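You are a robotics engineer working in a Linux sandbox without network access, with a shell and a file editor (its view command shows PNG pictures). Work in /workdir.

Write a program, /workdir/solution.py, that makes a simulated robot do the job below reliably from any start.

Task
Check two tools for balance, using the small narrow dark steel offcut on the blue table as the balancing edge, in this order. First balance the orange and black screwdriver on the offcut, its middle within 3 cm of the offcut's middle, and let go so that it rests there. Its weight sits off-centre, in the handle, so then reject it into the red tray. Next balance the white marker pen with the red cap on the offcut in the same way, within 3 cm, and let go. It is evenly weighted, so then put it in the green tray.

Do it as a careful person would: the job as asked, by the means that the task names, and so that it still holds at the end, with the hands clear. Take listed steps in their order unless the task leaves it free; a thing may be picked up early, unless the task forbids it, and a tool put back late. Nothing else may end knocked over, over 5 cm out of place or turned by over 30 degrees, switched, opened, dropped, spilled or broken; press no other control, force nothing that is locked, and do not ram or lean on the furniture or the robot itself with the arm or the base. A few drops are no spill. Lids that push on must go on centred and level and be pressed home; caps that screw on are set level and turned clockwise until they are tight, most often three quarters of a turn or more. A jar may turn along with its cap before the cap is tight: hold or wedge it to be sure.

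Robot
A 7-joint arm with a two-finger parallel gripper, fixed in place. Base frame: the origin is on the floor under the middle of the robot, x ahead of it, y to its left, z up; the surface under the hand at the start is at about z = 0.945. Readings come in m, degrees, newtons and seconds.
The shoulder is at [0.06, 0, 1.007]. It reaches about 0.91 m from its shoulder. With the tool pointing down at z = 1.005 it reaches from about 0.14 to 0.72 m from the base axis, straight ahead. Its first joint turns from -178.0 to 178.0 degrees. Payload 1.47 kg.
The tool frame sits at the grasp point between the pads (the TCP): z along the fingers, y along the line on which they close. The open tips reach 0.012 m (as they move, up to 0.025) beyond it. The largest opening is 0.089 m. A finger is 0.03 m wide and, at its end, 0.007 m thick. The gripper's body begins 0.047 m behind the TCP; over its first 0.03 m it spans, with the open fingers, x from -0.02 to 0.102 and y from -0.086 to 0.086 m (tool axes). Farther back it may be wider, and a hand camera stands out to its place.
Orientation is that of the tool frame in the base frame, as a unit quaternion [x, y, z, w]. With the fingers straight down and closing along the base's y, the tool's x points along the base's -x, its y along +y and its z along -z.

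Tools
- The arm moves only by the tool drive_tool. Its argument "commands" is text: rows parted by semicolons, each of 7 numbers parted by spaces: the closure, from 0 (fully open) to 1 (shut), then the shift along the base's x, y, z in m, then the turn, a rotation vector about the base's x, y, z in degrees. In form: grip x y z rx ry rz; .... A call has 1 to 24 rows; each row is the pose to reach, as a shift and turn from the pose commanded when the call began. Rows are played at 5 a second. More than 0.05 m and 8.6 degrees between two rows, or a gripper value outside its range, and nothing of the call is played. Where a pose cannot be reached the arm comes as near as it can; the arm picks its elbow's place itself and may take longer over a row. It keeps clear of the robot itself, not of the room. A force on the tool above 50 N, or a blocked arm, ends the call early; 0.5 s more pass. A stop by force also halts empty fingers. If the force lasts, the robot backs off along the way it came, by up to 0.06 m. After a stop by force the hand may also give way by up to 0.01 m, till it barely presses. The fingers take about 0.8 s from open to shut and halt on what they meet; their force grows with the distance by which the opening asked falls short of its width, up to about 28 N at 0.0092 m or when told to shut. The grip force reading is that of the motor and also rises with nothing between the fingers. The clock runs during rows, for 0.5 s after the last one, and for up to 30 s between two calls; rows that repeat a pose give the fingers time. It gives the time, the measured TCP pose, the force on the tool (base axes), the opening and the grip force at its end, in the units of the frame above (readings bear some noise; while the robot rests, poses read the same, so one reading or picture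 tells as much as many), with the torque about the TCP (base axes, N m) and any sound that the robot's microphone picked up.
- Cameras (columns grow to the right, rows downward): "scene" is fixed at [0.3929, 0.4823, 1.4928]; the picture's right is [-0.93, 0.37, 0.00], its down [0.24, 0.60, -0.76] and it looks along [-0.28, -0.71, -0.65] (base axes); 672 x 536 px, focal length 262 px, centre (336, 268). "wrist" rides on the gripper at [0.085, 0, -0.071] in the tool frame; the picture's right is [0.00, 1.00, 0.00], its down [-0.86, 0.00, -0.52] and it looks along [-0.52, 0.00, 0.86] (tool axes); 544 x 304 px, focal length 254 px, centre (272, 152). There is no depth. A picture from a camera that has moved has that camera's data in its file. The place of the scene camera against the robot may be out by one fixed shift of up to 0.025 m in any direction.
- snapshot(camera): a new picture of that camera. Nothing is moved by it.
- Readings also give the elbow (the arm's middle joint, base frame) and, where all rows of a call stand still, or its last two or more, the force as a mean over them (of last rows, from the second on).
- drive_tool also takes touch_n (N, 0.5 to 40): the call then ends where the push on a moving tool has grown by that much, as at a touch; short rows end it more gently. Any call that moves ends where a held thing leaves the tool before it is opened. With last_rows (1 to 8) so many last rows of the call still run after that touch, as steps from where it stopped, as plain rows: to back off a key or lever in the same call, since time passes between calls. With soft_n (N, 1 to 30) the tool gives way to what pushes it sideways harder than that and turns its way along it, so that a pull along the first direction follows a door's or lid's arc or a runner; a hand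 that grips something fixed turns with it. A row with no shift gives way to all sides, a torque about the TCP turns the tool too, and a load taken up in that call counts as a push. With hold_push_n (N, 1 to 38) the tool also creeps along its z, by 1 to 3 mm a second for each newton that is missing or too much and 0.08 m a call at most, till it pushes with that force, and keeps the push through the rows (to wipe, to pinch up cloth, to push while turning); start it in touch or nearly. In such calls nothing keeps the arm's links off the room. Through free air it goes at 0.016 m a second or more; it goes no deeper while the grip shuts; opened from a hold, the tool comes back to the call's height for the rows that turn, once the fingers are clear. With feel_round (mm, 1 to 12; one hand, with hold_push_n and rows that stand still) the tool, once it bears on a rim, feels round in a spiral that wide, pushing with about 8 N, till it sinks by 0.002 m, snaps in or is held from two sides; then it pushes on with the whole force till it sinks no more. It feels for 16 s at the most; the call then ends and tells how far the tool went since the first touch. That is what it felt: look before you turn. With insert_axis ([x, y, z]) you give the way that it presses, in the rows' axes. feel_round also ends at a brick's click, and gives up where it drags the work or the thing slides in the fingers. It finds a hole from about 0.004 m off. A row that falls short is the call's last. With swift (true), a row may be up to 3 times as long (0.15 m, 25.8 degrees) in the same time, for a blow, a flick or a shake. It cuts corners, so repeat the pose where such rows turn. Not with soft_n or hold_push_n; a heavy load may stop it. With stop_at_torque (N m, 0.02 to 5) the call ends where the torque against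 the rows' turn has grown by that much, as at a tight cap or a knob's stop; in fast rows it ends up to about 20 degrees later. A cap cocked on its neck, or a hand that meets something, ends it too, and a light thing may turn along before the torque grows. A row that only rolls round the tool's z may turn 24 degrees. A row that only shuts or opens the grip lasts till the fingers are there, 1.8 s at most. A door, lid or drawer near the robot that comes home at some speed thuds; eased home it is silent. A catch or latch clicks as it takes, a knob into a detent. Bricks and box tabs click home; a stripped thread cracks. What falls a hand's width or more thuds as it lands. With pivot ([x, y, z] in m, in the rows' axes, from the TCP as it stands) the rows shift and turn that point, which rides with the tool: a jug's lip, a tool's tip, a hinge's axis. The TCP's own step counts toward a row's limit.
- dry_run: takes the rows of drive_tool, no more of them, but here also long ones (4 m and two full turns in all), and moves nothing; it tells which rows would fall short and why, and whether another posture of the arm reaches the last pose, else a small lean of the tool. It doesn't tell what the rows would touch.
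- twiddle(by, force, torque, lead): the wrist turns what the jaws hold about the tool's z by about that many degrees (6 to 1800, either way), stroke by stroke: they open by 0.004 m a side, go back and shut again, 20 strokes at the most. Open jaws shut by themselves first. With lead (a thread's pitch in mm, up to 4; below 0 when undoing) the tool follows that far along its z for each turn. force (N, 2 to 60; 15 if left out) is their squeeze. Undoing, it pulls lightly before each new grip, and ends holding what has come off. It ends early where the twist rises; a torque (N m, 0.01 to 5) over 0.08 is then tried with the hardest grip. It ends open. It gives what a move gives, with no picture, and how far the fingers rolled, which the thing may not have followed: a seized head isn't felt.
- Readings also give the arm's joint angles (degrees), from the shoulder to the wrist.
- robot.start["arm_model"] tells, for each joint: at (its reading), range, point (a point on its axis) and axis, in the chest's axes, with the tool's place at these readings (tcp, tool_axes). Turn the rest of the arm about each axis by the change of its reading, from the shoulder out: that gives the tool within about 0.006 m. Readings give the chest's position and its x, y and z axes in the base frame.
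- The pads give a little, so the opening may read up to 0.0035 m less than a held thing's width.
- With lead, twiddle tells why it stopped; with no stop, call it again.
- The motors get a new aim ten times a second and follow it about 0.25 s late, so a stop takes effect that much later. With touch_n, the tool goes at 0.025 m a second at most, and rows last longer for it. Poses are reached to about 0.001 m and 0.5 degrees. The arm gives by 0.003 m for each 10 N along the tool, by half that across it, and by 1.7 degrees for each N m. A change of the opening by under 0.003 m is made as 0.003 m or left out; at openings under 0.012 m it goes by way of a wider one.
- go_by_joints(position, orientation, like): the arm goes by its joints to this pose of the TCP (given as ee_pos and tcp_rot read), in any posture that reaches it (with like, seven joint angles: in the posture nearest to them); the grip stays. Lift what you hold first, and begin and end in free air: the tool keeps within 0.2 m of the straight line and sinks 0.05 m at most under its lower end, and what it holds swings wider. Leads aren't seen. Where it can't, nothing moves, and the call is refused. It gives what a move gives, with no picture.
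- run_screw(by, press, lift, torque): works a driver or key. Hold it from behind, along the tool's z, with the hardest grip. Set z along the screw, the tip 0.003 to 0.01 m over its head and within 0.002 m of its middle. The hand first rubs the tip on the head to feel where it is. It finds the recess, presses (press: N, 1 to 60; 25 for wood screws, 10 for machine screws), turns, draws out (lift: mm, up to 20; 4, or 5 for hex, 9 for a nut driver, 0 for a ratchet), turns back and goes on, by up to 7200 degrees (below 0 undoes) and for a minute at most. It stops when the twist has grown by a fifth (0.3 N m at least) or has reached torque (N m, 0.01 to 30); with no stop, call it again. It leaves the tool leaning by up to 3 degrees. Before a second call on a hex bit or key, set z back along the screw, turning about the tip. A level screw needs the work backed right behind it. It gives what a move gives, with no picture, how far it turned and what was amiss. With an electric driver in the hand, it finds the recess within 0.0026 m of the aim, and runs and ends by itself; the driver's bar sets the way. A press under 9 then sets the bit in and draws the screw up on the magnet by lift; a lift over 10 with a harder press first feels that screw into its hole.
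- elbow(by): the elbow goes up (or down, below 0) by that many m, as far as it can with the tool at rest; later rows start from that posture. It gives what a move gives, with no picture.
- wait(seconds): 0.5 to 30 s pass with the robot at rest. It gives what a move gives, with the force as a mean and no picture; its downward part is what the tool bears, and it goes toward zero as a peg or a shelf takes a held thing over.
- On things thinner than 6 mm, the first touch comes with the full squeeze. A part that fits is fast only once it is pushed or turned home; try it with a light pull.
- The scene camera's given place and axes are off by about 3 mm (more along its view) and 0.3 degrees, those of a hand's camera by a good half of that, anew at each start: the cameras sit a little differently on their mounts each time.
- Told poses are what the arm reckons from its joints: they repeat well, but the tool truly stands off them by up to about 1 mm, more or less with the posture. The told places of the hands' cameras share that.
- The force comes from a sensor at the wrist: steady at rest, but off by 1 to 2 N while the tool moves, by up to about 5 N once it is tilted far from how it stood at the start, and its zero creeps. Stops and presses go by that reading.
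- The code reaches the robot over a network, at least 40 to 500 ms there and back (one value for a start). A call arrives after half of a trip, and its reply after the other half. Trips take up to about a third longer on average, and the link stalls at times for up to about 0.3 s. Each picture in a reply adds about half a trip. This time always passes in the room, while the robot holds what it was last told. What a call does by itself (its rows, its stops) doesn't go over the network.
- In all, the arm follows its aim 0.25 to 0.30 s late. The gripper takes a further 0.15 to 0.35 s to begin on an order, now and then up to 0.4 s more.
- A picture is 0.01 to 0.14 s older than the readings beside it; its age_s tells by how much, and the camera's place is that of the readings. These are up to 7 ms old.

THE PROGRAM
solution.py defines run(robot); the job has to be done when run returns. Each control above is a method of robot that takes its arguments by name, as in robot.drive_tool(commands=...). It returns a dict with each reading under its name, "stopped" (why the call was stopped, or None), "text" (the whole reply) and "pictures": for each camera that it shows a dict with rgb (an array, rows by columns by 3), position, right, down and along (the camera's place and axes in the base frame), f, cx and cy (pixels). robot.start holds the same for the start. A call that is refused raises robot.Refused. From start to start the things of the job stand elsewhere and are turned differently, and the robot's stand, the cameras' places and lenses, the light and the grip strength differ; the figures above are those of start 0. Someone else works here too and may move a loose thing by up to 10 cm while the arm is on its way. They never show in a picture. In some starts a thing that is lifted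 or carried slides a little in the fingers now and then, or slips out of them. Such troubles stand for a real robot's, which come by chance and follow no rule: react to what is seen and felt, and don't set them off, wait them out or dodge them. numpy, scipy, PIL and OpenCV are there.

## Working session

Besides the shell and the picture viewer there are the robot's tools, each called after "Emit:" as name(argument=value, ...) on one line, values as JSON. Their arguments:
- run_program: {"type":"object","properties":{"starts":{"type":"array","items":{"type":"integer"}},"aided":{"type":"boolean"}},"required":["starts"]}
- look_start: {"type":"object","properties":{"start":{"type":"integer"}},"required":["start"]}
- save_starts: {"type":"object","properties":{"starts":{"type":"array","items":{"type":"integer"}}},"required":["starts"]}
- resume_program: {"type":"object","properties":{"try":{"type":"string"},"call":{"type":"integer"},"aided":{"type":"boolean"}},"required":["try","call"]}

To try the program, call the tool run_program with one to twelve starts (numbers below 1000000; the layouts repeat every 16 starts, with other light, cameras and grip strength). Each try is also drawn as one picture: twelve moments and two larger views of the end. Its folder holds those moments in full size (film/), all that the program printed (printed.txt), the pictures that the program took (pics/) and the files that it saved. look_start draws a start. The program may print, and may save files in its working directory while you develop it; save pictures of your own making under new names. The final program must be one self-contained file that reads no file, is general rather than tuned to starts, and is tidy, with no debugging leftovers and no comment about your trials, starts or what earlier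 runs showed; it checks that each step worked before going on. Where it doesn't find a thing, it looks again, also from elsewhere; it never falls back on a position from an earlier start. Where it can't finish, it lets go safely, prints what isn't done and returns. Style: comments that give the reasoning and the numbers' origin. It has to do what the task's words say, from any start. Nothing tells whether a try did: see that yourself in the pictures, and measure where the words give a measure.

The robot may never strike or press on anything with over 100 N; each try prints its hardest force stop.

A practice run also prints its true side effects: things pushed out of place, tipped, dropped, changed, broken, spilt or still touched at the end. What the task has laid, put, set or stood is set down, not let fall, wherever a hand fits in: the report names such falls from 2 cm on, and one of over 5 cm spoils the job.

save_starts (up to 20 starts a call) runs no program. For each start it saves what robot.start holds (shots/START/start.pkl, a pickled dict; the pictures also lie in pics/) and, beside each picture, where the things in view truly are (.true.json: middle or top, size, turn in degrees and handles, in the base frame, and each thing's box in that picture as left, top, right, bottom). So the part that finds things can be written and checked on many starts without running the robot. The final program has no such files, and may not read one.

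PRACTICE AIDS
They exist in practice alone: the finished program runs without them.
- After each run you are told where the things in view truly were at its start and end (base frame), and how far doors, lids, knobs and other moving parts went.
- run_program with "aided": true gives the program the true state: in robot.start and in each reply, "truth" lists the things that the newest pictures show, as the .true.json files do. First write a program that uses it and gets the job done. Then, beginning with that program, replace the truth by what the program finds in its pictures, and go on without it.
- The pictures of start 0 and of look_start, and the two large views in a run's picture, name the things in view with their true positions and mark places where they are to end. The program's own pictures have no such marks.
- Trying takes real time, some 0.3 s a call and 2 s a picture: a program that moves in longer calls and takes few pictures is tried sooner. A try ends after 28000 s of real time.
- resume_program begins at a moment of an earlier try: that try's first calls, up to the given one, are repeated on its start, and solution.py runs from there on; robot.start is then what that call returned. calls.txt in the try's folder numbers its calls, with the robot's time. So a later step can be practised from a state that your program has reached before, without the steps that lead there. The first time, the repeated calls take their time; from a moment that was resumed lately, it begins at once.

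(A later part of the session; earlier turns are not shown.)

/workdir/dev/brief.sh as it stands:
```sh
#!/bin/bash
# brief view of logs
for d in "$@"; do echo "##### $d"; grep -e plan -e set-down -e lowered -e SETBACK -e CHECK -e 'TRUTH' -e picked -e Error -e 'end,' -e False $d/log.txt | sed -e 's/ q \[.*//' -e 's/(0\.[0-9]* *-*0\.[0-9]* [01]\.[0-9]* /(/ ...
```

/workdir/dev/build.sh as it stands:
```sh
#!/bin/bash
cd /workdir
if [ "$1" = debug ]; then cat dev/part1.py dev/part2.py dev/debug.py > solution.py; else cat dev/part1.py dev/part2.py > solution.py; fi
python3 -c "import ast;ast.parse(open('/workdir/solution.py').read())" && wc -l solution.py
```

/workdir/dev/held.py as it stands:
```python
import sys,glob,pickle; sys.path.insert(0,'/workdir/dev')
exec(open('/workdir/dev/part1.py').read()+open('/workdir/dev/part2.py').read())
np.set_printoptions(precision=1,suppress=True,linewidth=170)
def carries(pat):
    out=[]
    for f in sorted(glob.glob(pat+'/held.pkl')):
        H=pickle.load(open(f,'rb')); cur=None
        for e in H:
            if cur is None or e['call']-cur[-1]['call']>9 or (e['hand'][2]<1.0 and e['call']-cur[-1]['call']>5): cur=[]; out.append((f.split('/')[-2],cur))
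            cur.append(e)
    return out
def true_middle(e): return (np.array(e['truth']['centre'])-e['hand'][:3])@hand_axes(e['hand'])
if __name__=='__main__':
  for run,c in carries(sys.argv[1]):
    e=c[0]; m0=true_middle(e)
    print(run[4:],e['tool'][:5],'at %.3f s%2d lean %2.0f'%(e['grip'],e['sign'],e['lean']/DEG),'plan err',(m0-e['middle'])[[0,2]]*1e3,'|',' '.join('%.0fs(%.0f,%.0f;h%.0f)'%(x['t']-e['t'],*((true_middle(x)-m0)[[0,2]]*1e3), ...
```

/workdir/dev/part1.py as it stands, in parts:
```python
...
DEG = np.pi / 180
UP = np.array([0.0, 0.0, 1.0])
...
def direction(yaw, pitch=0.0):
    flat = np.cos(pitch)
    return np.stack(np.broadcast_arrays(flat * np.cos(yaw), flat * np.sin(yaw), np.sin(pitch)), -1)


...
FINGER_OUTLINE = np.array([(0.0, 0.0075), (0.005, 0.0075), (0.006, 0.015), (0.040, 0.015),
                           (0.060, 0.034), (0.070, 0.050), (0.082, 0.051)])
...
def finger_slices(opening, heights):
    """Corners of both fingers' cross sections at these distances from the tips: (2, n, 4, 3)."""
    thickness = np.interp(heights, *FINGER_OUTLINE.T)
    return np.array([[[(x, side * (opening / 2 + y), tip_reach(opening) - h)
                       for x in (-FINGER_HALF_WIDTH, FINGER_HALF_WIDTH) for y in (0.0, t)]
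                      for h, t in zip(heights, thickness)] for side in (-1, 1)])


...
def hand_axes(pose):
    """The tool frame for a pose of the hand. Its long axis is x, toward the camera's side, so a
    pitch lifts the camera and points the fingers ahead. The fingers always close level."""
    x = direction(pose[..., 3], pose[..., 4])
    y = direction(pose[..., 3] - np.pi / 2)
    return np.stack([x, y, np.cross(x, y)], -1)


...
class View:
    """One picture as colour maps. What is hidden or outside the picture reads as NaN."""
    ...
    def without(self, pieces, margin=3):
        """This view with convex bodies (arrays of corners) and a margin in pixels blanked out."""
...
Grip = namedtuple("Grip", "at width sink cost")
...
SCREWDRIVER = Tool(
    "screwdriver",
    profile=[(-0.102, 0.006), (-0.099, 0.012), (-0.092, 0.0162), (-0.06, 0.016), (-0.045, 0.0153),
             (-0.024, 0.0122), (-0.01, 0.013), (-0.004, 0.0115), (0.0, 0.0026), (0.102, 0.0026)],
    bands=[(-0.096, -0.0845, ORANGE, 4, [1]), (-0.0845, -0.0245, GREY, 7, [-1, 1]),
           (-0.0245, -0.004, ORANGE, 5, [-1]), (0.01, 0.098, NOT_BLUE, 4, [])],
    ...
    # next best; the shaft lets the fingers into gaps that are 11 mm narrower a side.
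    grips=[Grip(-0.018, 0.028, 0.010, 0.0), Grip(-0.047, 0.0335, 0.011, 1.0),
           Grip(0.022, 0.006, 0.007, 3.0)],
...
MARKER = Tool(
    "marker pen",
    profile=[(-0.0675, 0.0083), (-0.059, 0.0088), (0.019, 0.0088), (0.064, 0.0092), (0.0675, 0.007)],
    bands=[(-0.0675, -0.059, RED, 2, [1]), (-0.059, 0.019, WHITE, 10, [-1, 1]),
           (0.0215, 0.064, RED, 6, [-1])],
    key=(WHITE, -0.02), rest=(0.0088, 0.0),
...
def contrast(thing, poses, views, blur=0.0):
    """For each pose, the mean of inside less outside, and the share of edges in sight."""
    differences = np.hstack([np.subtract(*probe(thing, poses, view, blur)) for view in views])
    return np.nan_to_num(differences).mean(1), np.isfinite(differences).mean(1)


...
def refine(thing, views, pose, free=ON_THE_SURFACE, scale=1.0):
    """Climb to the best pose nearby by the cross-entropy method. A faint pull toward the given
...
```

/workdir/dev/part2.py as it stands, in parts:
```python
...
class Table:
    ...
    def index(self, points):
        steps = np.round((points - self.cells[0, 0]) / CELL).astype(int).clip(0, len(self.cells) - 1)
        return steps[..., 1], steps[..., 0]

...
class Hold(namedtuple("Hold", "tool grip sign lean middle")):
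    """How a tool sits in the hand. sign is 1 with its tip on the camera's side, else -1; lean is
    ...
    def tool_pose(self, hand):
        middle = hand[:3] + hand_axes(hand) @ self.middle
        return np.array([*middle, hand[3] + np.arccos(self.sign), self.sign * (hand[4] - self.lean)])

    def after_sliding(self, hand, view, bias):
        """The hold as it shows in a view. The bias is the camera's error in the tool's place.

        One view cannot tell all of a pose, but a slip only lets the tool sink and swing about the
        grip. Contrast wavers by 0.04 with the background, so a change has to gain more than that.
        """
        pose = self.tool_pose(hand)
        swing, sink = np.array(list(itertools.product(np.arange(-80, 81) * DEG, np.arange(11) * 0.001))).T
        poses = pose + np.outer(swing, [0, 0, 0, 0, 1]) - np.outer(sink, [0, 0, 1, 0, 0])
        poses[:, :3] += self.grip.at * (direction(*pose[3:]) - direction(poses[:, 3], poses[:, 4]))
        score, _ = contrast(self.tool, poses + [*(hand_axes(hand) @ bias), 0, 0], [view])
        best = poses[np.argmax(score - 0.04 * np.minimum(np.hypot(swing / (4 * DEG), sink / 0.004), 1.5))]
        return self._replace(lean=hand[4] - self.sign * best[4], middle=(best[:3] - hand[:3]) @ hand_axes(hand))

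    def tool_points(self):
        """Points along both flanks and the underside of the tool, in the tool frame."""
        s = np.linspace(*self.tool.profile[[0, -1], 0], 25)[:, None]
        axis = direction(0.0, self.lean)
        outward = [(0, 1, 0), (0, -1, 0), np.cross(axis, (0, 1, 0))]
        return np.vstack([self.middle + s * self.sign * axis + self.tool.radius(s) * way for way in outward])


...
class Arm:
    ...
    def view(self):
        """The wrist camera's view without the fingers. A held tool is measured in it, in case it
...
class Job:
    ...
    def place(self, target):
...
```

```bash
cd /workdir; cat > dev/test7.py <<'E'
from held import *
def hview(e):
    hand=e['hand']; sl=hand[:3]+finger_slices(e['opening'],FINGER_OUTLINE[:,0])@hand_axes(hand).T
    return View(e['pic']).without([np.vstack(p) for f in sl for p in zip(f,f[1:])],5)
def true_pitch(x):
    t=x['truth']
    if x['tool'][0]=='s' and t.get('handles'):
        d=np.array(t['centre'])-np.array(t['handles'][0]); return np.arctan2(d[2],np.hypot(d[0],d[1]))
    return np.nan
BL=float(sys.argv[2]); W=float(sys.argv[3])
sw,dr,sl=np.array(list(itertools.product(np.arange(-80,81,2)*DEG,np.arange(0,11,2)*1e-3,np.arange(-10,11,2)*1e-3))).T
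z=np.argmin(np.abs(sw)+np.abs(dr)+np.abs(sl))
for run,c in carries(sys.argv[1]):
    e=c[0]; tool=SCREWDRIVER if e['tool'][0]=='s' else MARKER
    hold=Hold(tool,Grip(e['grip'],0,0,0),e['sign'],e['lean'],e['middle'])
    p=hold.tool_pose(e['hand']); f=refine(tool,[hview(e)],p,np.array([1,1,1,0,0]),0.5)
    bias=(f.pose-p)[:3]@hand_axes(e['hand']); m0=true_middle(e); out=[]; interesting=False
    for x in c[1:7]:
        p=hold.tool_pose(x['hand'])
        P=np.tile(p,(len(sw),1)); P[:,4]+=sw
        P[:,:3]+=e['grip']*direction(p[3],p[4])+(sl-e['grip'])[:,None]*direction(P[:,3],P[:,4])-dr[:,None]*UP+hand_axes(x['hand'])@bias
        sc,seen=contrast(tool,P,[hview(x)],BL)
        k=(sc-W*np.sqrt(np.sqrt((sw/(4*DEG))**2+(dr/0.004)**2+(sl/0.004)**2))).argmax()
        d=((true_middle(x)-m0)@hand_axes(x['hand']).T); td=d[2]; ts=d@direction(p[3],p[4])
        tp=((x['hand'][4]-x['sign']*true_pitch(x))-(e['hand'][4]-e['sign']*true_pitch(e)))*-e['sign']
        interesting|= k!=z or abs(td)>0.0025 or abs(ts)>0.0025
        out.append('%3.0f(%2.0f) %2.0f(%2.0f) %2.0f(%2.0f) %.2f+%.2f'%(sw[k]/DEG,tp/DEG,dr[k]*1e3,-td*1e3,sl[k]*1e3,ts*1e3,sc[z],sc[k]-sc[z]))
    if interesting: print(run[1:3],run[9:],e['tool'][:1],'%.3f %2d %2.0f'%(e['grip'],e['sign'],e['lean']/DEG),'|'.join(out))
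E
echo "swing sink slide"; python3 dev/test7.py 'runs/0[01]*' 0.002 0.04; echo; python3 dev/test7.py 'runs/0[01]*' 0.003 0.04
```

```text
swing sink slide
10 10 s -0.072  1 12   0(-0)  0(-0)  0( 0) 0.49+0.00| -2(-3)  2( 4)  0( 1) 0.42+0.13|  0(-5)  0( 6)  0( 1) 0.41+0.00
10 10 s -0.072  1 12  -2( 1)  0(-1) -2( 0) 0.46+0.04|  0( 0)  0(-1)  0( 0) 0.45+0.00|  0(-0)  0( 1)  0( 0) 0.46+0.00
10 10 m -0.035 -1  0   0(nan)  0(36)  0( 4) -0.00+0.00|  0(nan)  0(36)  0( 5) -0.04+0.00|  0(nan)  0(50)  0(-14) -0.00+0.00|-46(nan)  0(48)  6(-12) -0.04+0.16|  0(nan)  0(47)  0(-10) -0.00+0.00|  0(nan)  0(36)  0( 6) 0.00+0.00
10 10 m -0.002 -1  0   0(nan)  0( 2)  0( 0) 0.44+0.00|  0(nan)  2( 2)  0( 0) 0.42+0.04|  0(nan)  0( 1)  0( 0) 0.45+0.00
10 10 m -0.002 -1 32   0(nan)  0( 4)  0( 1) 0.47+0.00|  0(nan)  0( 4)  0( 0) 0.47+0.00|  0(nan)  0( 4)  0( 1) 0.46+0.00
10 3 m -0.002 -1 24  -4(nan)  2( 4)  0( 1) 0.24+0.06|  0(nan)  0( 2)  0( 1) 0.36+0.00|  0(nan)  2( 3)  0( 1) 0.33+0.07
10 8 m -0.002 -1 32   0(nan)  0( 3)  0( 0) 0.50+0.00|  0(nan)  0( 1)  0(-0) 0.50+0.00|  0(nan)  0( 1)  0( 0) 0.49+0.00
11 1 s -0.018 -1  0   2(-1)  0( 0)  2(-0) 0.51+0.04|  0( 0)  0( 0)  0( 0) 0.53+0.00|  0(-0)  0(-0)  0( 0) 0.53+0.00
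11 1 m 0.000 -1  0   2(nan)  2( 1)  0( 0) 0.45+0.06|  0(nan)  2( 1)  0( 1) 0.46+0.04|  0(nan)  2( 1)  0(-0) 0.46+0.04
11 10 s -0.018 -1  0   0( 0)  0(-1)  0( 1) 0.52+0.00| -2( 0)  0(-1)  0( 0) 0.48+0.05| -4(-0)  2(-0)  0( 1) 0.53+0.06
11 13 s -0.018 -1  0   0( 0)  0(-0)  0( 1) 0.51+0.00|  0( 0)  0(-0)  0( 0) 0.53+0.00|  2(-1)  0( 0)  2( 1) 0.48+0.04
11 3 s -0.018 -1 -1   2(-0)  0( 1)  0(-1) 0.47+0.06|  0(-1)  0( 1) -2(-1) 0.43+0.08|  0(-1)  0( 1) -4(-4) 0.31+0.22| -2(-1)  0( 0) -6(-5) 0.26+0.25|  0(-1)  0( 0) -6(-5) 0.25+0.28|  0(-0)  0(-1) -6(-4) 0.27+0.26
11 3 s -0.047 -1  0   0( 0)  0( 0)  0(-0) 0.37+0.00| -2( 0)  0( 1) -2(-0) 0.35+0.10| -2(-1)  0( 1) -2(-0) 0.37+0.04
11 3 m 0.000 -1  0   0(nan)  0(-1) -2(-2) 0.37+0.10|  0(nan)  0(-0)  0(-1) 0.47+0.00|  0(nan)  0(-0)  0(-1) 0.46+0.00
11 3 m 0.000 -1 24   0(nan)  0( 1)  0( 1) 0.45+0.00|  0(nan)  0( 0)  0( 1) 0.19+0.00|  2(nan)  4( 2)  0( 0) 0.44+0.06
11 7 s -0.018 -1  0   0(-0)  0( 1)  0(-1) 0.53+0.00| -2(-0)  2( 2)  0(-0) 0.49+0.04|  0(-1)  0( 0)  0(-0) 0.62+0.00
11 7 s -0.018 -1  0   0(-1)  0(-0)  2( 1) 0.48+0.07|  0(-1)  0( 1)  0( 0) 0.58+0.00|  0(-2)  0( 1)  0(-1) 0.53+0.00
11 9 s -0.018 -1 24   0( 1)  0( 0)  0(-0) 0.53+0.00|  0( 2)  2( 0)  0(-0) 0.53+0.03|  0( 1)  0( 1)  0(-1) 0.58+0.00
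11 9 s -0.018 -1  0   0(-1)  0( 0)  0(-1) 0.51+0.00|  0(-0)  0( 0)  0(-1) 0.50+0.00|  0(-0)  2( 0)  0(-1) 0.49+0.04
11 9 m 0.000 -1  0   4(nan)  2( 0)  2( 1) 0.43+0.05|  0(nan)  0(-1)  0(-1) 0.46+0.00|  0(nan)  0(-0)  0( 0) 0.47+0.00
11 9 m 0.000  1 12   0(nan)  0(-0)  0( 1) 0.28+0.00|  0(nan)  0(-1)  0( 1) 0.28+0.00| -2(nan)  6(-2) -4( 0) 0.27+0.06

10 10 s -0.072  1 12  -2(-0)  2(-0) -2( 0) 0.49+0.04|  0(-3)  2( 4)  0( 1) 0.50+0.07|  0(-5)  0( 6)  0( 1) 0.46+0.00
10 10 s -0.072  1 12   0( 1)  0(-1) -2( 0) 0.48+0.04|  0( 0)  0(-1)  0( 0) 0.47+0.00|  0(-0)  0( 1)  0( 0) 0.48+0.00
10 10 m -0.035 -1  0   0(nan)  0(36)  0( 4) -0.02+0.00|  0(nan)  0(36)  0( 5) -0.04+0.00|  0(nan)  0(50)  0(-14) 0.00+0.00|-46(nan)  2(48)  6(-12) -0.06+0.17|  0(nan)  0(47)  0(-10) 0.00+0.00|  0(nan)  0(36)  0( 6) 0.00+0.00
10 10 m -0.002 -1 32   0(nan)  0( 4)  0( 1) 0.48+0.00|  0(nan)  0( 4)  0( 0) 0.48+0.00|  0(nan)  0( 4)  0( 1) 0.48+0.00
10 13 s -0.047 -1  0   4(-0)  4( 1)  4(-1) 0.44+0.07|  0( 0)  0(-0)  0(-1) 0.44+0.00|  0(-0)  0( 1)  0(-0) 0.45+0.00
10 3 s -0.072 -1 12   0( 0)  0(-0)  0( 1) 0.12+0.00| -4( 1)  0(-0) -2( 0) 0.12+0.04|  0( 1)  0(-0)  0( 1) 0.16+0.00
10 3 m -0.002 -1 24   0(nan)  4( 4)  0( 1) 0.37+0.04|  0(nan)  0( 2)  0( 1) 0.43+0.00|  0(nan)  0( 3)  0( 1) 0.44+0.00
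10 4 s -0.047 -1  0   0( 1)  0(-1)  0(-0) 0.46+0.00|  0( 0)  2(-0)  2(-0) 0.40+0.04|  2(-0)  2( 0)  2( 0) 0.42+0.04
10 8 s -0.047 -1 48 -14( 0)  2(-0)  0( 0) 0.40+0.08|  0( 0)  0(-0)  0( 1) 0.45+0.00|  0( 0)  0(-0)  0(-1) 0.44+0.00
10 8 s -0.047  1  0   0( 1)  0(-1)  0( 0) 0.37+0.00|  0( 1)  0(-0)  0( 0) 0.39+0.00| -2(-0)  0(-0)  0( 1) 0.38+0.04
10 8 m -0.002 -1 32   0(nan)  2( 3)  0( 0) 0.49+0.04|  0(nan)  0( 1)  0(-0) 0.48+0.00| -2(nan)  2( 1)  0( 0) 0.46+0.04
11 1 s -0.018 -1 11   0( 0)  0(-0)  0(-0) 0.55+0.00|  0( 0)  0(-1)  0(-1) 0.55+0.00|  0( 0)  2(-0)  0( 0) 0.55+0.04
11 1 s -0.018 -1  0   0(-1)  0( 0)  0(-0) 0.54+0.00|  0( 0)  0( 0)  0( 0) 0.55+0.00|  0(-0)  2(-0)  2( 0) 0.55+0.03
11 10 s -0.018 -1  0   0( 0)  0(-1)  0( 1) 0.52+0.00|  0( 0)  4(-1)  4( 0) 0.49+0.07| -4(-0)  2(-0)  0( 1) 0.55+0.05
11 3 s 0.022 -1  0   0( 0)  0( 1)  0(-0) 0.41+0.00|  2(-0)  0( 1)  2( 1) 0.43+0.04|  0( 1)  0(-0)  0( 0) 0.46+0.00
11 3 s -0.018 -1 -1   0(-0)  0( 1)  0(-1) 0.55+0.00|  0(-1)  0( 1)  0(-1) 0.52+0.00| -2(-1)  0( 1) -4(-4) 0.35+0.21|  0(-1)  0( 0) -4(-5) 0.29+0.25|  2(-1)  0( 0) -4(-5) 0.28+0.29| -2(-0)  0(-1) -6(-4) 0.29+0.28
11 3 s -0.047 -1  0   0( 0)  0( 0) -2(-0) 0.41+0.04|  0( 0)  2( 1)  0(-0) 0.38+0.09|  0(-1)  0( 1) -2(-0) 0.39+0.04
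11 3 m 0.000 -1 24   0(nan)  0( 1) -2( 1) 0.48+0.04|  0(nan)  0( 0)  0( 1) 0.23+0.00|  2(nan)  0( 2) -2( 0) 0.47+0.04
11 7 s -0.018 -1  0   0(-0)  0( 1)  0(-1) 0.57+0.00|  2(-0)  2( 2)  2(-0) 0.51+0.04| -2(-1)  2( 0)  2(-0) 0.63+0.07
11 7 s -0.018 -1  0   0(-1)  0(-0)  2( 1) 0.50+0.07|  0(-1)  0( 1)  0( 0) 0.59+0.00|  0(-2)  0( 1)  0(-1) 0.58+0.00
11 9 s -0.018 -1 24  -2( 1)  2( 0) -2(-0) 0.51+0.04|  0( 2)  0( 0)  0(-0) 0.55+0.00|  0( 1)  0( 1)  0(-1) 0.58+0.00
11 9 s -0.018 -1  0   0(-1)  0( 0)  0(-1) 0.53+0.00|  0(-0)  0( 0)  0(-1) 0.53+0.00| -2(-0)  2( 0)  0(-1) 0.52+0.07
```

```bash
cd /workdir; python3 - <<'E'
s=open('dev/part2.py').read()
a=s.index('    def after_sliding'); b=s.index('    def tool_points')
new='''    def after_sliding(self, hand, view, bias):
        """The hold as it shows in a view. The bias is the camera's error in the tool's place.

        One view cannot tell all of a pose, but between the pads a tool can only swing, sink and
        slide lengthwise. Contrast wavers by 0.05 with the background, so a change has to gain more.
        """
        pose = self.tool_pose(hand)
        changes = np.array(list(itertools.product(range(-40, 41), range(6), range(-5, 6))))
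        swing, sink, slide = (changes * [2 * DEG, 0.002, 0.002]).T
        poses = pose + np.outer(swing, [0, 0, 0, 0, 1]) - np.outer(sink, [0, 0, 1, 0, 0])
        poses[:, :3] += self.grip.at * direction(*pose[3:])
        poses[:, :3] += (slide - self.grip.at)[:, None] * direction(poses[:, 3], poses[:, 4])
        score, _ = contrast(self.tool, poses + [*(hand_axes(hand) @ bias), 0, 0], [view], blur=0.002)
        best = poses[np.argmax(score - 0.05 * np.sqrt(np.linalg.norm(changes, axis=1)))]
        return self._replace(lean=hand[4] - self.sign * best[4], middle=(best[:3] - hand[:3]) @ hand_axes(hand))

'''
s=s[:a]+new+s[b:]
open('dev/part2.py','w').write(s)
s=open('dev/part1.py').read()
s=s.replace("Grip(-0.018, 0.028, 0.010, 0.0)","Grip(-0.015, 0.028, 0.010, 0.0)")
open('dev/part1.py','w').write(s)
E
dev/build.sh debug
```

```text
1077 solution.py
```

Emit:
run_program(starts=[2,11,12,22,19,26,16,20], aided=true)

```text
start 2: the program ran to its end; ended at 243 s after 167 calls; force stops 0; side effects: none; picture: runs/012_start2/film.png
truly, at the start (base frame, m): cross screwdriver middle [0.747, 0.182, 0.96], turned -135.0 degrees; steel offcut middle [0.469, -0.182, 0.95], turned 0.0 degrees; red scrap tray middle [0.278, -0.315, 0.975], turned -36.0 degrees; marker pen middle [0.59, 0.055, 0.954], turned -135.0 degrees; green finished work tray middle [0.535, -0.539, 0.965], turned -33.0 degrees; flange nut middle [0.669, -0.287, 0.99], turned -135.0 degrees; flange nut middle [0.74, -0.358, 0.99], turned -135.0 degrees
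truly, at the end (base frame, m): cross screwdriver middle [0.273, -0.315, 0.964], turned 135.0 degrees; steel offcut middle [0.469, -0.182, 0.95], turned 0.0 degrees; red scrap tray middle [0.278, -0.315, 0.975], turned -36.0 degrees; marker pen middle [0.531, -0.541, 0.958], turned -54.0 degrees; green finished work tray middle [0.535, -0.539, 0.965], turned -33.0 degrees; flange nut middle [0.669, -0.287, 0.99], turned -135.0 degrees; flange nut middle [0.74, -0.358, 0.99], turned -135.0 degrees

start 11: the program ran to its end; ended at 351 s after 227 calls; force stops 0; side effects: none; picture: runs/012_start11/film.png
truly, at the start (base frame, m): cross screwdriver middle [0.638, 0.072, 0.96], turned -135.0 degrees; steel offcut middle [0.522, -0.103, 0.95], turned 75.0 degrees; red scrap tray middle [0.269, -0.339, 0.975], turned -135.0 degrees; marker pen middle [0.529, 0.026, 0.954], turned -135.0 degrees; green finished work tray middle [0.448, -0.558, 0.965], turned 51.0 degrees; flange nut middle [0.634, -0.322, 0.99], turned -135.0 degrees; clamp bar middle [0.767, -0.189, 0.978], turned -135.0 degrees; steel coupon middle [0.775, -0.198, 0.971], turned -135.0 degrees
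truly, at the end (base frame, m): cross screwdriver middle [0.266, -0.337, 0.964], turned 174.0 degrees; steel offcut middle [0.522, -0.103, 0.95], turned 75.0 degrees; red scrap tray middle [0.269, -0.339, 0.975], turned -135.0 degrees; marker pen middle [0.448, -0.557, 0.958], turned 121.0 degrees; green finished work tray middle [0.448, -0.558, 0.965], turned 51.0 degrees; flange nut middle [0.634, -0.322, 0.99], turned -135.0 degrees; flange nut middle [0.704, -0.393, 0.99], turned -135.0 degrees
screwdriver to offcut: the screwdriver has moved
screwdriver to red tray: the screwdriver slipped out of the fingers
screwdriver to red tray: the screwdriver slipped out of the fingers

start 12: the program ran to its end; ended at 268 s after 173 calls; force stops 0; side effects: none; picture: runs/012_start12/film.png
truly, at the start (base frame, m): cross screwdriver middle [0.498, 0.006, 0.96], turned -135.0 degrees; steel offcut middle [0.513, -0.143, 0.95], turned -46.0 degrees; red scrap tray middle [0.26, -0.286, 0.975], turned -132.0 degrees; marker pen middle [0.703, 0.222, 0.954], turned -135.0 degrees; green finished work tray middle [0.449, -0.562, 0.965], turned 136.0 degrees
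truly, at the end (base frame, m): cross screwdriver middle [0.26, -0.281, 0.964], turned 98.0 degrees; steel offcut middle [0.513, -0.143, 0.95], turned -46.0 degrees; red scrap tray middle [0.26, -0.286, 0.975], turned -132.0 degrees; marker pen middle [0.448, -0.557, 0.958], turned 126.0 degrees; green finished work tray middle [0.449, -0.562, 0.965], turned 136.0 degrees; flange nut middle [0.634, -0.322, 0.99], turned -135.0 degrees; flange nut middle [0.704, -0.393, 0.99], turned -135.0 degrees

start 22: the program ran to its end; ended at 247 s after 167 calls; force stops 0; side effects: none; picture: runs/012_start22/film.png
truly, at the start (base frame, m): cross screwdriver middle [0.656, 0.243, 0.96], turned -135.0 degrees; steel offcut middle [0.44, -0.123, 0.95], turned 102.0 degrees; red scrap tray middle [0.265, -0.25, 0.975], turned 51.0 degrees; marker pen middle [0.7, 0.05, 0.954], turned -135.0 degrees; green finished work tray middle [0.506, -0.522, 0.965], turned 129.0 degrees
truly, at the end (base frame, m): cross screwdriver middle [0.265, -0.248, 0.964], turned 102.0 degrees; steel offcut middle [0.44, -0.123, 0.95], turned 103.0 degrees; red scrap tray middle [0.265, -0.25, 0.975], turned 51.0 degrees; marker pen middle [0.488, -0.497, 0.958], turned 139.0 degrees; green finished work tray middle [0.506, -0.522, 0.965], turned 129.0 degrees; flange nut middle [0.598, -0.287, 0.99], turned -135.0 degrees; flange nut middle [0.669, -0.358, 0.99], turned -135.0 degrees; clamp bar middle [0.731, -0.154, 0.978], turned -135.0 degrees; steel coupon middle [0.74, -0.163, 0.971], turned -135.0 degrees; steel clamping fixture middle [0.767, -0.189, 0.976], turned -135.0 degrees; steel coupon middle [0.793, -0.216, 0.971], turned -135.0 degrees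; clamp bar middle [0.802, -0.225, 0.978], turned -135.0 degrees
truly, parts that move: cover glass drawer slides from 0 (shut) to 82 (open) mm: -0 at the start, -0 to -0 on the way, -0 at the end

start 19: the program ran to its end; ended at 266 s after 167 calls; force stops 0; side effects: none; picture: runs/012_start19/film.png
truly, at the start (base frame, m): cross screwdriver middle [0.584, -0.151, 0.96], turned -135.0 degrees; steel offcut middle [0.636, 0.027, 0.95], turned -7.0 degrees; red scrap tray middle [0.269, -0.339, 0.975], turned -135.0 degrees; marker pen middle [0.466, -0.101, 0.954], turned -135.0 degrees; green finished work tray middle [0.504, -0.585, 0.965], turned -107.0 degrees; flange nut middle [0.634, -0.322, 0.99], turned -135.0 degrees
truly, at the end (base frame, m): cross screwdriver middle [0.266, -0.338, 0.964], turned 175.0 degrees; steel offcut middle [0.637, 0.027, 0.95], turned -7.0 degrees; red scrap tray middle [0.269, -0.339, 0.975], turned -135.0 degrees; marker pen middle [0.504, -0.58, 0.958], turned 123.0 degrees; green finished work tray middle [0.504, -0.585, 0.965], turned -107.0 degrees; flange nut middle [0.634, -0.322, 0.99], turned -135.0 degrees; flange nut middle [0.704, -0.393, 0.99], turned -135.0 degrees; clamp bar middle [0.767, -0.189, 0.978], turned -135.0 degrees

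start 26: the program ran to its end; ended at 294 s after 168 calls; force stops 0; side effects: none; picture: runs/012_start26/film.png
truly, at the start (base frame, m): cross screwdriver middle [0.513, -0.143, 0.96], turned -135.0 degrees; steel offcut middle [0.373, -0.417, 0.95], turned -133.0 degrees; red scrap tray middle [0.258, -0.329, 0.975], turned -135.0 degrees; marker pen middle [0.631, 0.045, 0.954], turned -135.0 degrees; green finished work tray middle [0.477, -0.643, 0.965], turned -134.0 degrees; flange nut middle [0.563, -0.393, 0.99], turned -135.0 degrees
truly, at the end (base frame, m): cross screwdriver middle [0.251, -0.335, 0.964], turned 34.0 degrees; steel offcut middle [0.373, -0.417, 0.95], turned -133.0 degrees; red scrap tray middle [0.258, -0.329, 0.975], turned -135.0 degrees; marker pen middle [0.456, -0.619, 0.958], turned 97.0 degrees; green finished work tray middle [0.477, -0.643, 0.965], turned -134.0 degrees; flange nut middle [0.563, -0.393, 0.99], turned -135.0 degrees; flange nut middle [0.634, -0.464, 0.99], turned -135.0 degrees

start 16: the program ran to its end; ended at 451 s after 253 calls; force stops 0; side effects: none; picture: runs/012_start16/film.png
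truly, at the start (base frame, m): cross screwdriver middle [0.48, -0.154, 0.96], turned -135.0 degrees; steel offcut middle [0.453, 0.006, 0.95], turned -2.0 degrees; red scrap tray middle [0.246, -0.338, 0.975], turned 29.0 degrees; marker pen middle [0.658, 0.19, 0.954], turned -135.0 degrees; green finished work tray middle [0.497, -0.578, 0.965], turned -92.0 degrees; flange nut middle [0.598, -0.287, 0.99], turned -135.0 degrees; clamp bar middle [0.731, -0.154, 0.978], turned -135.0 degrees; steel coupon middle [0.74, -0.163, 0.971], turned -135.0 degrees
truly, at the end (base frame, m): cross screwdriver middle [0.244, -0.339, 0.964], turned 160.0 degrees; steel offcut middle [0.453, 0.006, 0.95], turned -2.0 degrees; red scrap tray middle [0.246, -0.338, 0.975], turned 29.0 degrees; marker pen middle [0.496, -0.579, 0.958], turned -52.0 degrees; green finished work tray middle [0.497, -0.578, 0.965], turned -92.0 degrees; flange nut middle [0.669, -0.358, 0.99], turned -135.0 degrees
screwdriver to red tray: the screwdriver has moved
screwdriver to red tray: the screwdriver has moved
screwdriver to red tray: the screwdriver has moved
screwdriver to red tray: the screwdriver has moved
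screwdriver to red tray: the screwdriver has moved

start 20: the program ran to its end; ended at 438 s after 245 calls; force stops 0; side effects: none; picture: runs/012_start20/film.png
truly, at the start (base frame, m): cross screwdriver middle [0.725, 0.211, 0.96], turned -135.0 degrees; steel offcut middle [0.461, -0.018, 0.95], turned 95.0 degrees; red scrap tray middle [0.243, -0.328, 0.975], turned -49.0 degrees; marker pen middle [0.658, -0.08, 0.954], turned -135.0 degrees; green finished work tray middle [0.565, -0.604, 0.965], turned 153.0 degrees; flange nut middle [0.634, -0.322, 0.99], turned -135.0 degrees; flange nut middle [0.704, -0.393, 0.99], turned -135.0 degrees; clamp bar middle [0.767, -0.189, 0.978], turned -135.0 degrees; steel coupon middle [0.775, -0.198, 0.971], turned -135.0 degrees
truly, at the end (base frame, m): cross screwdriver middle [0.241, -0.324, 0.957], turned 143.0 degrees; steel offcut middle [0.461, -0.018, 0.95], turned 95.0 degrees; red scrap tray middle [0.243, -0.328, 0.975], turned -49.0 degrees; marker pen middle [0.54, -0.587, 0.958], turned 133.0 degrees; green finished work tray middle [0.565, -0.604, 0.965], turned 153.0 degrees; flange nut middle [0.634, -0.322, 0.99], turned -135.0 degrees; flange nut middle [0.704, -0.393, 0.99], turned -135.0 degrees; clamp bar middle [0.767, -0.189, 0.978], turned -135.0 degrees; steel clamping fixture middle [0.802, -0.225, 0.976], turned -135.0 degrees
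truly, parts that move: cover glass drawer slides from 0 (shut) to 82 (open) mm: -0 at the start, -0 to -0 on the way, -0 at the end
screwdriver to offcut: the screwdriver slipped out of the fingers
screwdriver to offcut: the screwdriver slipped out of the fingers
marker pen to green tray: the marker pen slipped out of the fingers
```

```bash
cd /workdir; dev/brief.sh runs/012_start16 runs/012_start20 runs/012_start11 | grep -v -e picked; grep -h CHECK runs/012_start{2,12,22,19,26}/log.txt | grep offcut
```

```text
##### runs/012_start16
[ 19  34.7] plan grip -0.015 sign -1 lean 0 cost 0.1 open 0.0460 (yaw 44 pitch 3.0) gap 22.4
[ 32  59.0] set-down cost 1.3 open 0.0460 rel -160 off 11.3 gap 129.6
[ 38  71.8] lowered: 0.9 mm high (yaw -163 pitch -3.0)
[ 47  84.9] CHECK ok screwdriver offcut est off 11.0 true off 11.7 z 0.9700 tilt 0.0
[ 58 102.2] plan grip -0.015 sign -1 lean 0 cost 1.3 open 0.0460 (yaw 17 pitch 3.0) gap 6.4
[ 62 110.9] SETBACK the screwdriver has moved
[ 74 130.0] plan grip -0.015 sign -1 lean 0 cost 1.3 open 0.0460 (yaw 17 pitch 3.0) gap 6.4
[ 78 138.8] SETBACK the screwdriver has moved
[ 90 157.6] plan grip -0.015 sign -1 lean 0 cost 1.3 open 0.0460 (yaw 17 pitch 3.0) gap 6.4
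[ 94 166.2] SETBACK the screwdriver has moved
[106 185.2] plan grip -0.015 sign -1 lean 0 cost 1.3 open 0.0460 (yaw 17 pitch 3.0) gap 6.4
[110 193.8] SETBACK the screwdriver has moved
[122 212.7] plan grip -0.015 sign -1 lean 0 cost 1.3 open 0.0460 (yaw 17 pitch 3.0) gap 6.4
[126 221.7] SETBACK the screwdriver has moved
[138 240.4] plan grip -0.015 sign -1 lean 24 cost 1.0 open 0.0460 (yaw 17 pitch 27.8) gap 8.1
[151 264.2] set-down cost 0.1 open 0.0460 rel 130 off 0.0 gap 24.1
[157 277.0] lowered: 2.9 mm high (yaw 159 pitch -3.0)
[166 291.0] CHECK ok screwdriver red tray est off 2.0 true off 2.2 z 0.9640 tilt 0.0
[173 301.4]   look offcut [ 0.495 -0.283  0.95 ] 0.22 False
[183 320.1] plan grip 0.000 sign -1 lean 12 cost 0.2 open 0.0360 (yaw 44 pitch 12.0) gap 115.9
[196 343.3] set-down cost 0.3 open 0.0360 rel -100 off 0.0 gap 131.7
[202 356.1] lowered: 0.5 mm high (yaw -103 pitch 0.0)
[211 371.1] CHECK ok marker pen offcut est off 0.4 true off 2.0 z 0.9640 tilt 0.0
[222 391.2] plan grip 0.000 sign 1 lean 24 cost 1.0 open 0.0360 (yaw -103 pitch 24.0) gap 151.6
[235 417.6] set-down cost 0.0 open 0.0360 rel -140 off 0.0 gap 44.8
[241 430.7] lowered: 0.1 mm high (yaw -52 pitch 0.0)
[250 444.4] CHECK ok marker pen green tray est off 0.4 true off 1.4 z 0.9580 tilt 0.0
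[253 450.6] end, cpu 51
##### runs/012_start20
[ 15  28.1]   look offcut [ 0.716 -0.499  0.95 ] 0.22 False
[ 25  48.1] plan grip -0.015 sign -1 lean 24 cost 0.7 open 0.0460 (yaw 45 pitch 27.0) gap 124.6
[ 35  68.8] SETBACK the screwdriver slipped out of the fingers
[ 46  84.3]   look screwdriver [0.726 0.215 0.958] 0.22 False
[ 52  99.6] plan grip 0.022 sign -1 lean 12 cost 4.3 open 0.0240 (yaw 35 pitch 15.0) gap 9.6
[ 60 116.6] SETBACK the screwdriver slipped out of the fingers
[ 72 132.2] plan grip -0.015 sign -1 lean 12 cost 5.6 open 0.0400 (yaw 36 pitch 15.0) gap 7.1
[ 85 154.6] set-down cost 1.5 open 0.0460 rel 150 off 12.2 gap 130.1
[ 91 169.0] lowered: 1.1 mm high (yaw -114 pitch -3.0)
[100 183.1] CHECK ok screwdriver offcut est off 16.1 true off 17.0 z 0.9630 tilt 157.0
[111 199.5] plan grip -0.015 sign -1 lean 0 cost 0.2 open 0.0460 (yaw 67 pitch 3.0) gap 133.5
[124 225.2] set-down cost 0.0 open 0.0460 rel 10 off 0.0 gap 34.6
[130 238.3] lowered: 0.3 mm high (yaw 141 pitch -3.0)
[139 251.7] CHECK ok screwdriver red tray est off 6.4 true off 4.5 z 0.9570 tilt 157.0
[150 268.3] plan grip 0.000 sign -1 lean 0 cost 5.2 open 0.0250 (yaw 44 pitch 0.0) gap 4.4
[163 292.2] set-down cost 0.0 open 0.0360 rel 90 off 0.0 gap 136.3
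[169 304.7] lowered: 0.4 mm high (yaw -174 pitch 0.0)
[178 317.7] CHECK ok marker pen offcut est off 4.1 true off 5.0 z 0.9640 tilt 0.0
[189 337.4] plan grip 0.000 sign -1 lean 32 cost 1.1 open 0.0360 (yaw 5 pitch 32.0) gap 148.0
[199 355.6] SETBACK the marker pen slipped out of the fingers
[214 379.5] plan grip 0.000 sign -1 lean 32 cost 4.1 open 0.0360 (yaw -5 pitch 32.0) gap 52.7
[227 402.8] set-down cost 0.4 open 0.0360 rel -20 off 30.0 gap 30.2
[233 415.9] lowered: 0.1 mm high (yaw 133 pitch 0.0)
[242 431.0] CHECK ok marker pen green tray est off 31.0 true off 30.2 z 0.9580 tilt 0.0
[245 438.0] end, cpu 47
##### runs/012_start11
[ 19  31.4] plan grip -0.015 sign -1 lean 0 cost 0.0 open 0.0460 (yaw 45 pitch 3.0) gap 35.7
[ 23  40.6] SETBACK the screwdriver has moved
[ 39  58.7] plan grip -0.015 sign -1 lean 0 cost 0.1 open 0.0460 (yaw 48 pitch 3.0) gap 39.5
[ 52  81.0] set-down cost 1.5 open 0.0460 rel 150 off 12.2 gap 39.4
[ 58  93.2] lowered: -0.1 mm high (yaw -135 pitch -3.0)
[ 67 105.7] CHECK ok screwdriver offcut est off 13.4 true off 15.8 z 0.9700 tilt 22.0
[ 78 122.2] plan grip -0.015 sign -1 lean 0 cost 0.1 open 0.0460 (yaw 45 pitch 3.0) gap 38.2
[ 88 139.9] SETBACK the screwdriver slipped out of the fingers
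[ 99 152.7] plan grip -0.047 sign 1 lean 12 cost 2.2 open 0.0515 (yaw -149 pitch 2.9) gap 8.0
[107 170.4] SETBACK the screwdriver slipped out of the fingers
[118 185.4] plan grip -0.015 sign -1 lean 0 cost 3.1 open 0.0460 (yaw 25 pitch 8.3) gap 44.3
[131 206.1] set-down cost 0.1 open 0.0460 rel 130 off 0.0 gap 24.1
[137 217.8] lowered: 1.7 mm high (yaw 175 pitch -3.0)
[146 230.5] CHECK ok screwdriver red tray est off 0.8 true off 3.6 z 0.9640 tilt 22.0
[157 243.6] plan grip 0.000 sign -1 lean 0 cost 0.1 open 0.0360 (yaw 44 pitch 0.0) gap 53.6
[170 263.5] set-down cost 0.0 open 0.0360 rel 90 off 0.0 gap 52.0
[176 274.4] lowered: -0.9 mm high (yaw 165 pitch 0.0)
[185 286.6] CHECK ok marker pen offcut est off 1.5 true off 2.2 z 0.9640 tilt 0.0
[196 303.4] plan grip 0.000 sign -1 lean 12 cost 0.2 open 0.0360 (yaw -15 pitch 12.0) gap 84.0
[209 323.4] set-down cost 0.1 open 0.0360 rel 70 off 0.0 gap 39.7
[215 335.0] lowered: 3.3 mm high (yaw 121 pitch 0.0)
[224 345.7] CHECK ok marker pen green tray est off 1.1 true off 1.0 z 0.9580 tilt 0.0
[227 350.7] end, cpu 42
[ 47  72.3] CHECK ok screwdriver offcut est off 9.4 true off 11.4 z 0.9700 tilt 0.0
[125 181.3] CHECK ok marker pen offcut est off 2.6 true off 2.2 z 0.9640 tilt 0.0
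[ 53  91.9] CHECK ok screwdriver offcut est off 13.1 true off 15.3 z 0.9700 tilt 0.0
[131 204.6] CHECK ok marker pen offcut est off 1.2 true off 3.0 z 0.9640 tilt 0.0
[ 47  75.6] CHECK ok screwdriver offcut est off 12.0 true off 14.1 z 0.9700 tilt 0.0
[125 185.1] CHECK ok marker pen offcut est off 0.6 true off 2.2 z 0.9640 tilt 0.0
[ 47  75.3] CHECK ok screwdriver offcut est off 13.7 true off 16.2 z 0.9700 tilt 0.0
[125 197.3] CHECK ok marker pen offcut est off 2.5 true off 4.1 z 0.9640 tilt 0.0
[ 48  91.2] CHECK ok screwdriver offcut est off 9.2 true off 10.8 z 0.9700 tilt 0.0
[126 221.1] CHECK ok marker pen offcut est off 7.2 true off 7.3 z 0.9640 tilt 0.0
```

```bash
cd /workdir; awk '/^\[ (4[0-9]|5[0-9]|6[0-9])|^\[13[0-9]|^\[17[0-9]/' runs/012_start16/log.txt | grep -v -e held -e TRUE| cut -c1-170; ls runs/012_start16/pics/*wrist.png | sed 's/.*\///' | head -24 | tr '\n' ' '; sed -n 50,64p runs/012_start16/calls.txt | cut -c1-150; cat dev/mont.py
```

```text
[ 47  84.9]   look screwdriver [0.444 0.001 0.958] 0.22 True q [ -1 -28  -6 127  -2  71  -6]
[ 47  84.9] located screwdriver (0.445 -0.000 0.9697 yaw -163 pitch -3.8) err along -1.5 lat 0.6 z -0.3 yaw -0.9 (tilt 0.0)
[ 47  84.9] CHECK ok screwdriver offcut est off 11.0 true off 11.7 z 0.9700 tilt 0.0
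[ 48  87.9] === transfer screwdriver -> red tray
[ 54  95.0]   look red tray [ 0.25  -0.332  0.975] 0.33 True q [-30 -20 -28  97 -10  90   2]
[ 54  95.0] located red tray (0.246 -0.339 0.9750 yaw 29 pitch 0.0) err along -1.0 lat -1.0 z 0.0 yaw 0.3 (tilt 0.0)
[ 58 102.2]   look screwdriver [ 0.446 -0.     0.958] 0.22 True q [ -1 -28   8 128   2  70   6]
[ 58 102.2] located screwdriver (0.445 0.000 0.9697 yaw -163 pitch -3.9) err along -1.5 lat 0.5 z -0.3 yaw -1.0 (tilt 0.0)
[ 58 102.2] plan grip -0.015 sign -1 lean 0 cost 1.3 open 0.0460 (0.458 0.004 0.9732 yaw 17 pitch 3.0) gap 6.4
[ 62 110.9] SETBACK the screwdriver has moved
[ 64 115.0] === transfer screwdriver -> red tray
[134 233.4]   look red tray [ 0.246 -0.339  0.975] 0.33 True q [-25 -22 -32  98 -12  90   4]
[134 233.4] located red tray (0.246 -0.339 0.9750 yaw 29 pitch 0.0) err along -0.8 lat -1.2 z 0.0 yaw 0.2 (tilt 0.0)
[138 240.4]   look screwdriver [0.446 0.002 0.958] 0.22 True q [  3 -28   4 127   1  70   7]
[138 240.4] located screwdriver (0.445 0.000 0.9699 yaw -163 pitch -3.8) err along -1.5 lat 0.5 z -0.1 yaw -0.9 (tilt 0.0)
[138 240.4] plan grip -0.015 sign -1 lean 24 cost 1.0 open 0.0460 (0.454 0.003 0.9895 yaw 17 pitch 27.8) gap 8.1
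[173 301.4]   look offcut [ 0.495 -0.283  0.95 ] 0.22 False q [-46 -21  18 131   6  42   2]
[179 314.3]   look offcut [0.442 0.003 0.95 ] 0.22 True q [-28 -32  28 128  16  72  -6]
[179 314.3] located offcut (0.454 0.006 0.9500 yaw -3 pitch 0.0) err along 0.6 lat -0.1 z 0.0 yaw -0.5 (tilt 0.0)
000_wrist.png 007_wrist.png 009_wrist.png 012_wrist.png 014_wrist.png 017_wrist.png 019_wrist.png 022_wrist.png 024_wrist.png 030_wrist.png 034_wrist.png 036_wrist.png 039_wrist.png 041_wrist.png 045_wrist.png 058_wrist.png 060_wrist.png 067_wrist.png 069_wrist.png 072_wrist.png 074_wrist.png 079_wrist.png 087_wrist.png 089_wrist.png 50 90.4 s go_by_joints
51 93.1 s drive_tool
52 93.4 s snapshot
53 95.0 s drive_tool
54 95.3 s snapshot
55 100.2 s drive_tool
56 100.6 s snapshot
57 102.2 s drive_tool
58 102.5 s snapshot
59 105.6 s drive_tool
60 107.4 s drive_tool
61 110.9 s drive_tool
62 111.2 s snapshot
63 113.2 s drive_tool
64 115.0 s drive_tool
import sys,glob
from PIL import Image, ImageDraw
def mont(files,out,cols=3,scale=1.0):
    ims=[Image.open(f).convert('RGB') for f in files]
    w=int(max(i.width for i in ims)*scale); h=int(max(i.height for i in ims)*scale)
    M=Image.new('RGB',(w*cols,h*((len(ims)+cols-1)//cols)))
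    for k,(i,f) in enumerate(zip(ims,files)):
        i=i.resize((int(i.width*scale),int(i.height*scale)),Image.LANCZOS)
        ImageDraw.Draw(i).text((3,3),f.split('/')[-1],fill=(255,255,0))
        M.paste(i,(w*(k%cols),h*(k//cols)))
    M.save(out)
if __name__=='__main__':
    mont(sys.argv[4:],sys.argv[1],int(sys.argv[2]),float(sys.argv[3]))
```

```bash
cd /workdir; cat dev/util.py | head -50; head -12 runs/012_start20/log.txt | cut -c1-150; ls runs/012_start20/pics/*.png | sed 's/.*\///' | head -14 | tr '\n' ' '; python3 dev/mont.py /tmp/m.png 2 1.0 runs/012_start16/pics/0{67,69}_wrist.png runs/012_start20/pics/0{07,09,12,14}_wrist.png
```

```text
import json, numpy as np, cv2
from PIL import Image
def load(f):
    p=json.load(open(f.replace('.png','.json')))
    p={k:(np.array(v) if isinstance(v,list) else v) for k,v in p.items()}
    p['rgb']=np.array(Image.open(f).convert('RGB'))
    return p
def proj(p,X):
    d=X-p['position']; z=d@p['along']
    return p['cx']+p['f']*(d@p['right'])/z, p['cy']+p['f']*(d@p['down'])/z
def rect(p,c,yaw,L,W,res):
    a=np.radians(yaw); u=np.array([np.cos(a),np.sin(a),0]); v=np.array([np.sin(a),-np.cos(a),0])
    s=np.arange(-L/2,L/2,res)+res/2; t=np.arange(-W/2,W/2,res)+res/2
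    X=np.array(c)+s[None,:,None]*u+t[:,None,None]*v
    x,y=proj(p,X)
    return cv2.remap(p['rgb'],(x-.5).astype('f4'),(y-.5).astype('f4'),cv2.INTER_CUBIC)
import glob,os,pickle
def dataset():
    """list of (tag, picture, truth dict, opening, ee, rot, kind)"""
    out=[]
    for d in sorted(glob.glob('/workdir/runs/008_*')):
        log=json.load(open(d+'/log.json')); files=sorted(glob.glob(d+'/pics/*wrist.png'))[1:]
        for e,f in zip(log,files):
            out.append(dict(tag=e['tag'],file=f,pic=load(f),truth={t['name']:t for t in e['truth']},opening=e['opening'],ee=e['ee'],rot=e['rot'],run=d))
    return out
def starts():
    out=[]
    for d in sorted(glob.glob('/workdir/shots/*'),key=lambda s:int(s.split('/')[-1])):
        if not os.path.exists(d+'/start.pkl'): continue
        s=pickle.load(open(d+'/start.pkl','rb'))
        T={}
        for c in ['wrist','scene']:
            for t in json.load(open(f'{d}/pics/000_{c}.true.json'))['things']: T[t['name']]=t
        out.append(dict(n=int(d.split('/')[-1]),start=s,truth=T))
    return out
[  1   5.3] === transfer screwdriver -> offcut
[  7  13.9]   look red tray [ 0.244 -0.313  0.975] 0.33 True q [-36 -19 -24  96  -7  93   0]
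[  7  13.9] located red tray (0.245 -0.326 0.9750 yaw 131 pitch 0.0) err along -0.1 lat 2.4 z 0.0 yaw -0.2 (tilt 0.0)
[ 11  21.2]   look green tray [ 0.566 -0.592  0.965] 0.33 True q [-30  27 -24  59  11  65  -1]
[ 11  21.2] located green tray (0.567 -0.603 0.9650 yaw 153 pitch 0.0) err along -1.1 lat -1.9 z 0.0 yaw 0.3 (tilt 0.0)
[ 15  28.1]   look offcut [ 0.716 -0.499  0.95 ] 0.22 False q [-23  41 -18  56  12  54  -1]
[ 21  41.9]   look offcut [ 0.463 -0.001  0.95 ] 0.22 True q [  5 -27   2 129   0  66   7]
[ 21  41.9] located offcut (0.461 -0.016 0.9500 yaw 96 pitch 0.0) err along 2.3 lat 0.0 z 0.0 yaw 0.7 (tilt 0.0)
[ 25  48.1]   look screwdriver [0.722 0.227 0.958] 0.22 True q [17 11  7 98 -7 40  9]
[ 25  48.1] located screwdriver (0.726 0.215 0.9565 yaw -135 pitch -2.4) err along -3.0 lat -2.0 z -3.5 yaw -0.3 (tilt 0.0)
[ 25  48.1] plan grip -0.015 sign -1 lean 24 cost 0.7 open 0.0460 (0.732 0.221 0.9773 yaw 45 pitch 27.0) gap 124.6
[ 34  65.5]   TRUE middle [-20.037  -0.38   10.582] foot/top [1.033, 1.065]
000_scene.png 000_wrist.png 007_wrist.png 009_wrist.png 012_wrist.png 014_wrist.png 017_wrist.png 019_wrist.png 022_scene.png 025_wrist.png 027_wrist.png 030_wrist.png 032_wrist.png 037_wrist.png 
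```

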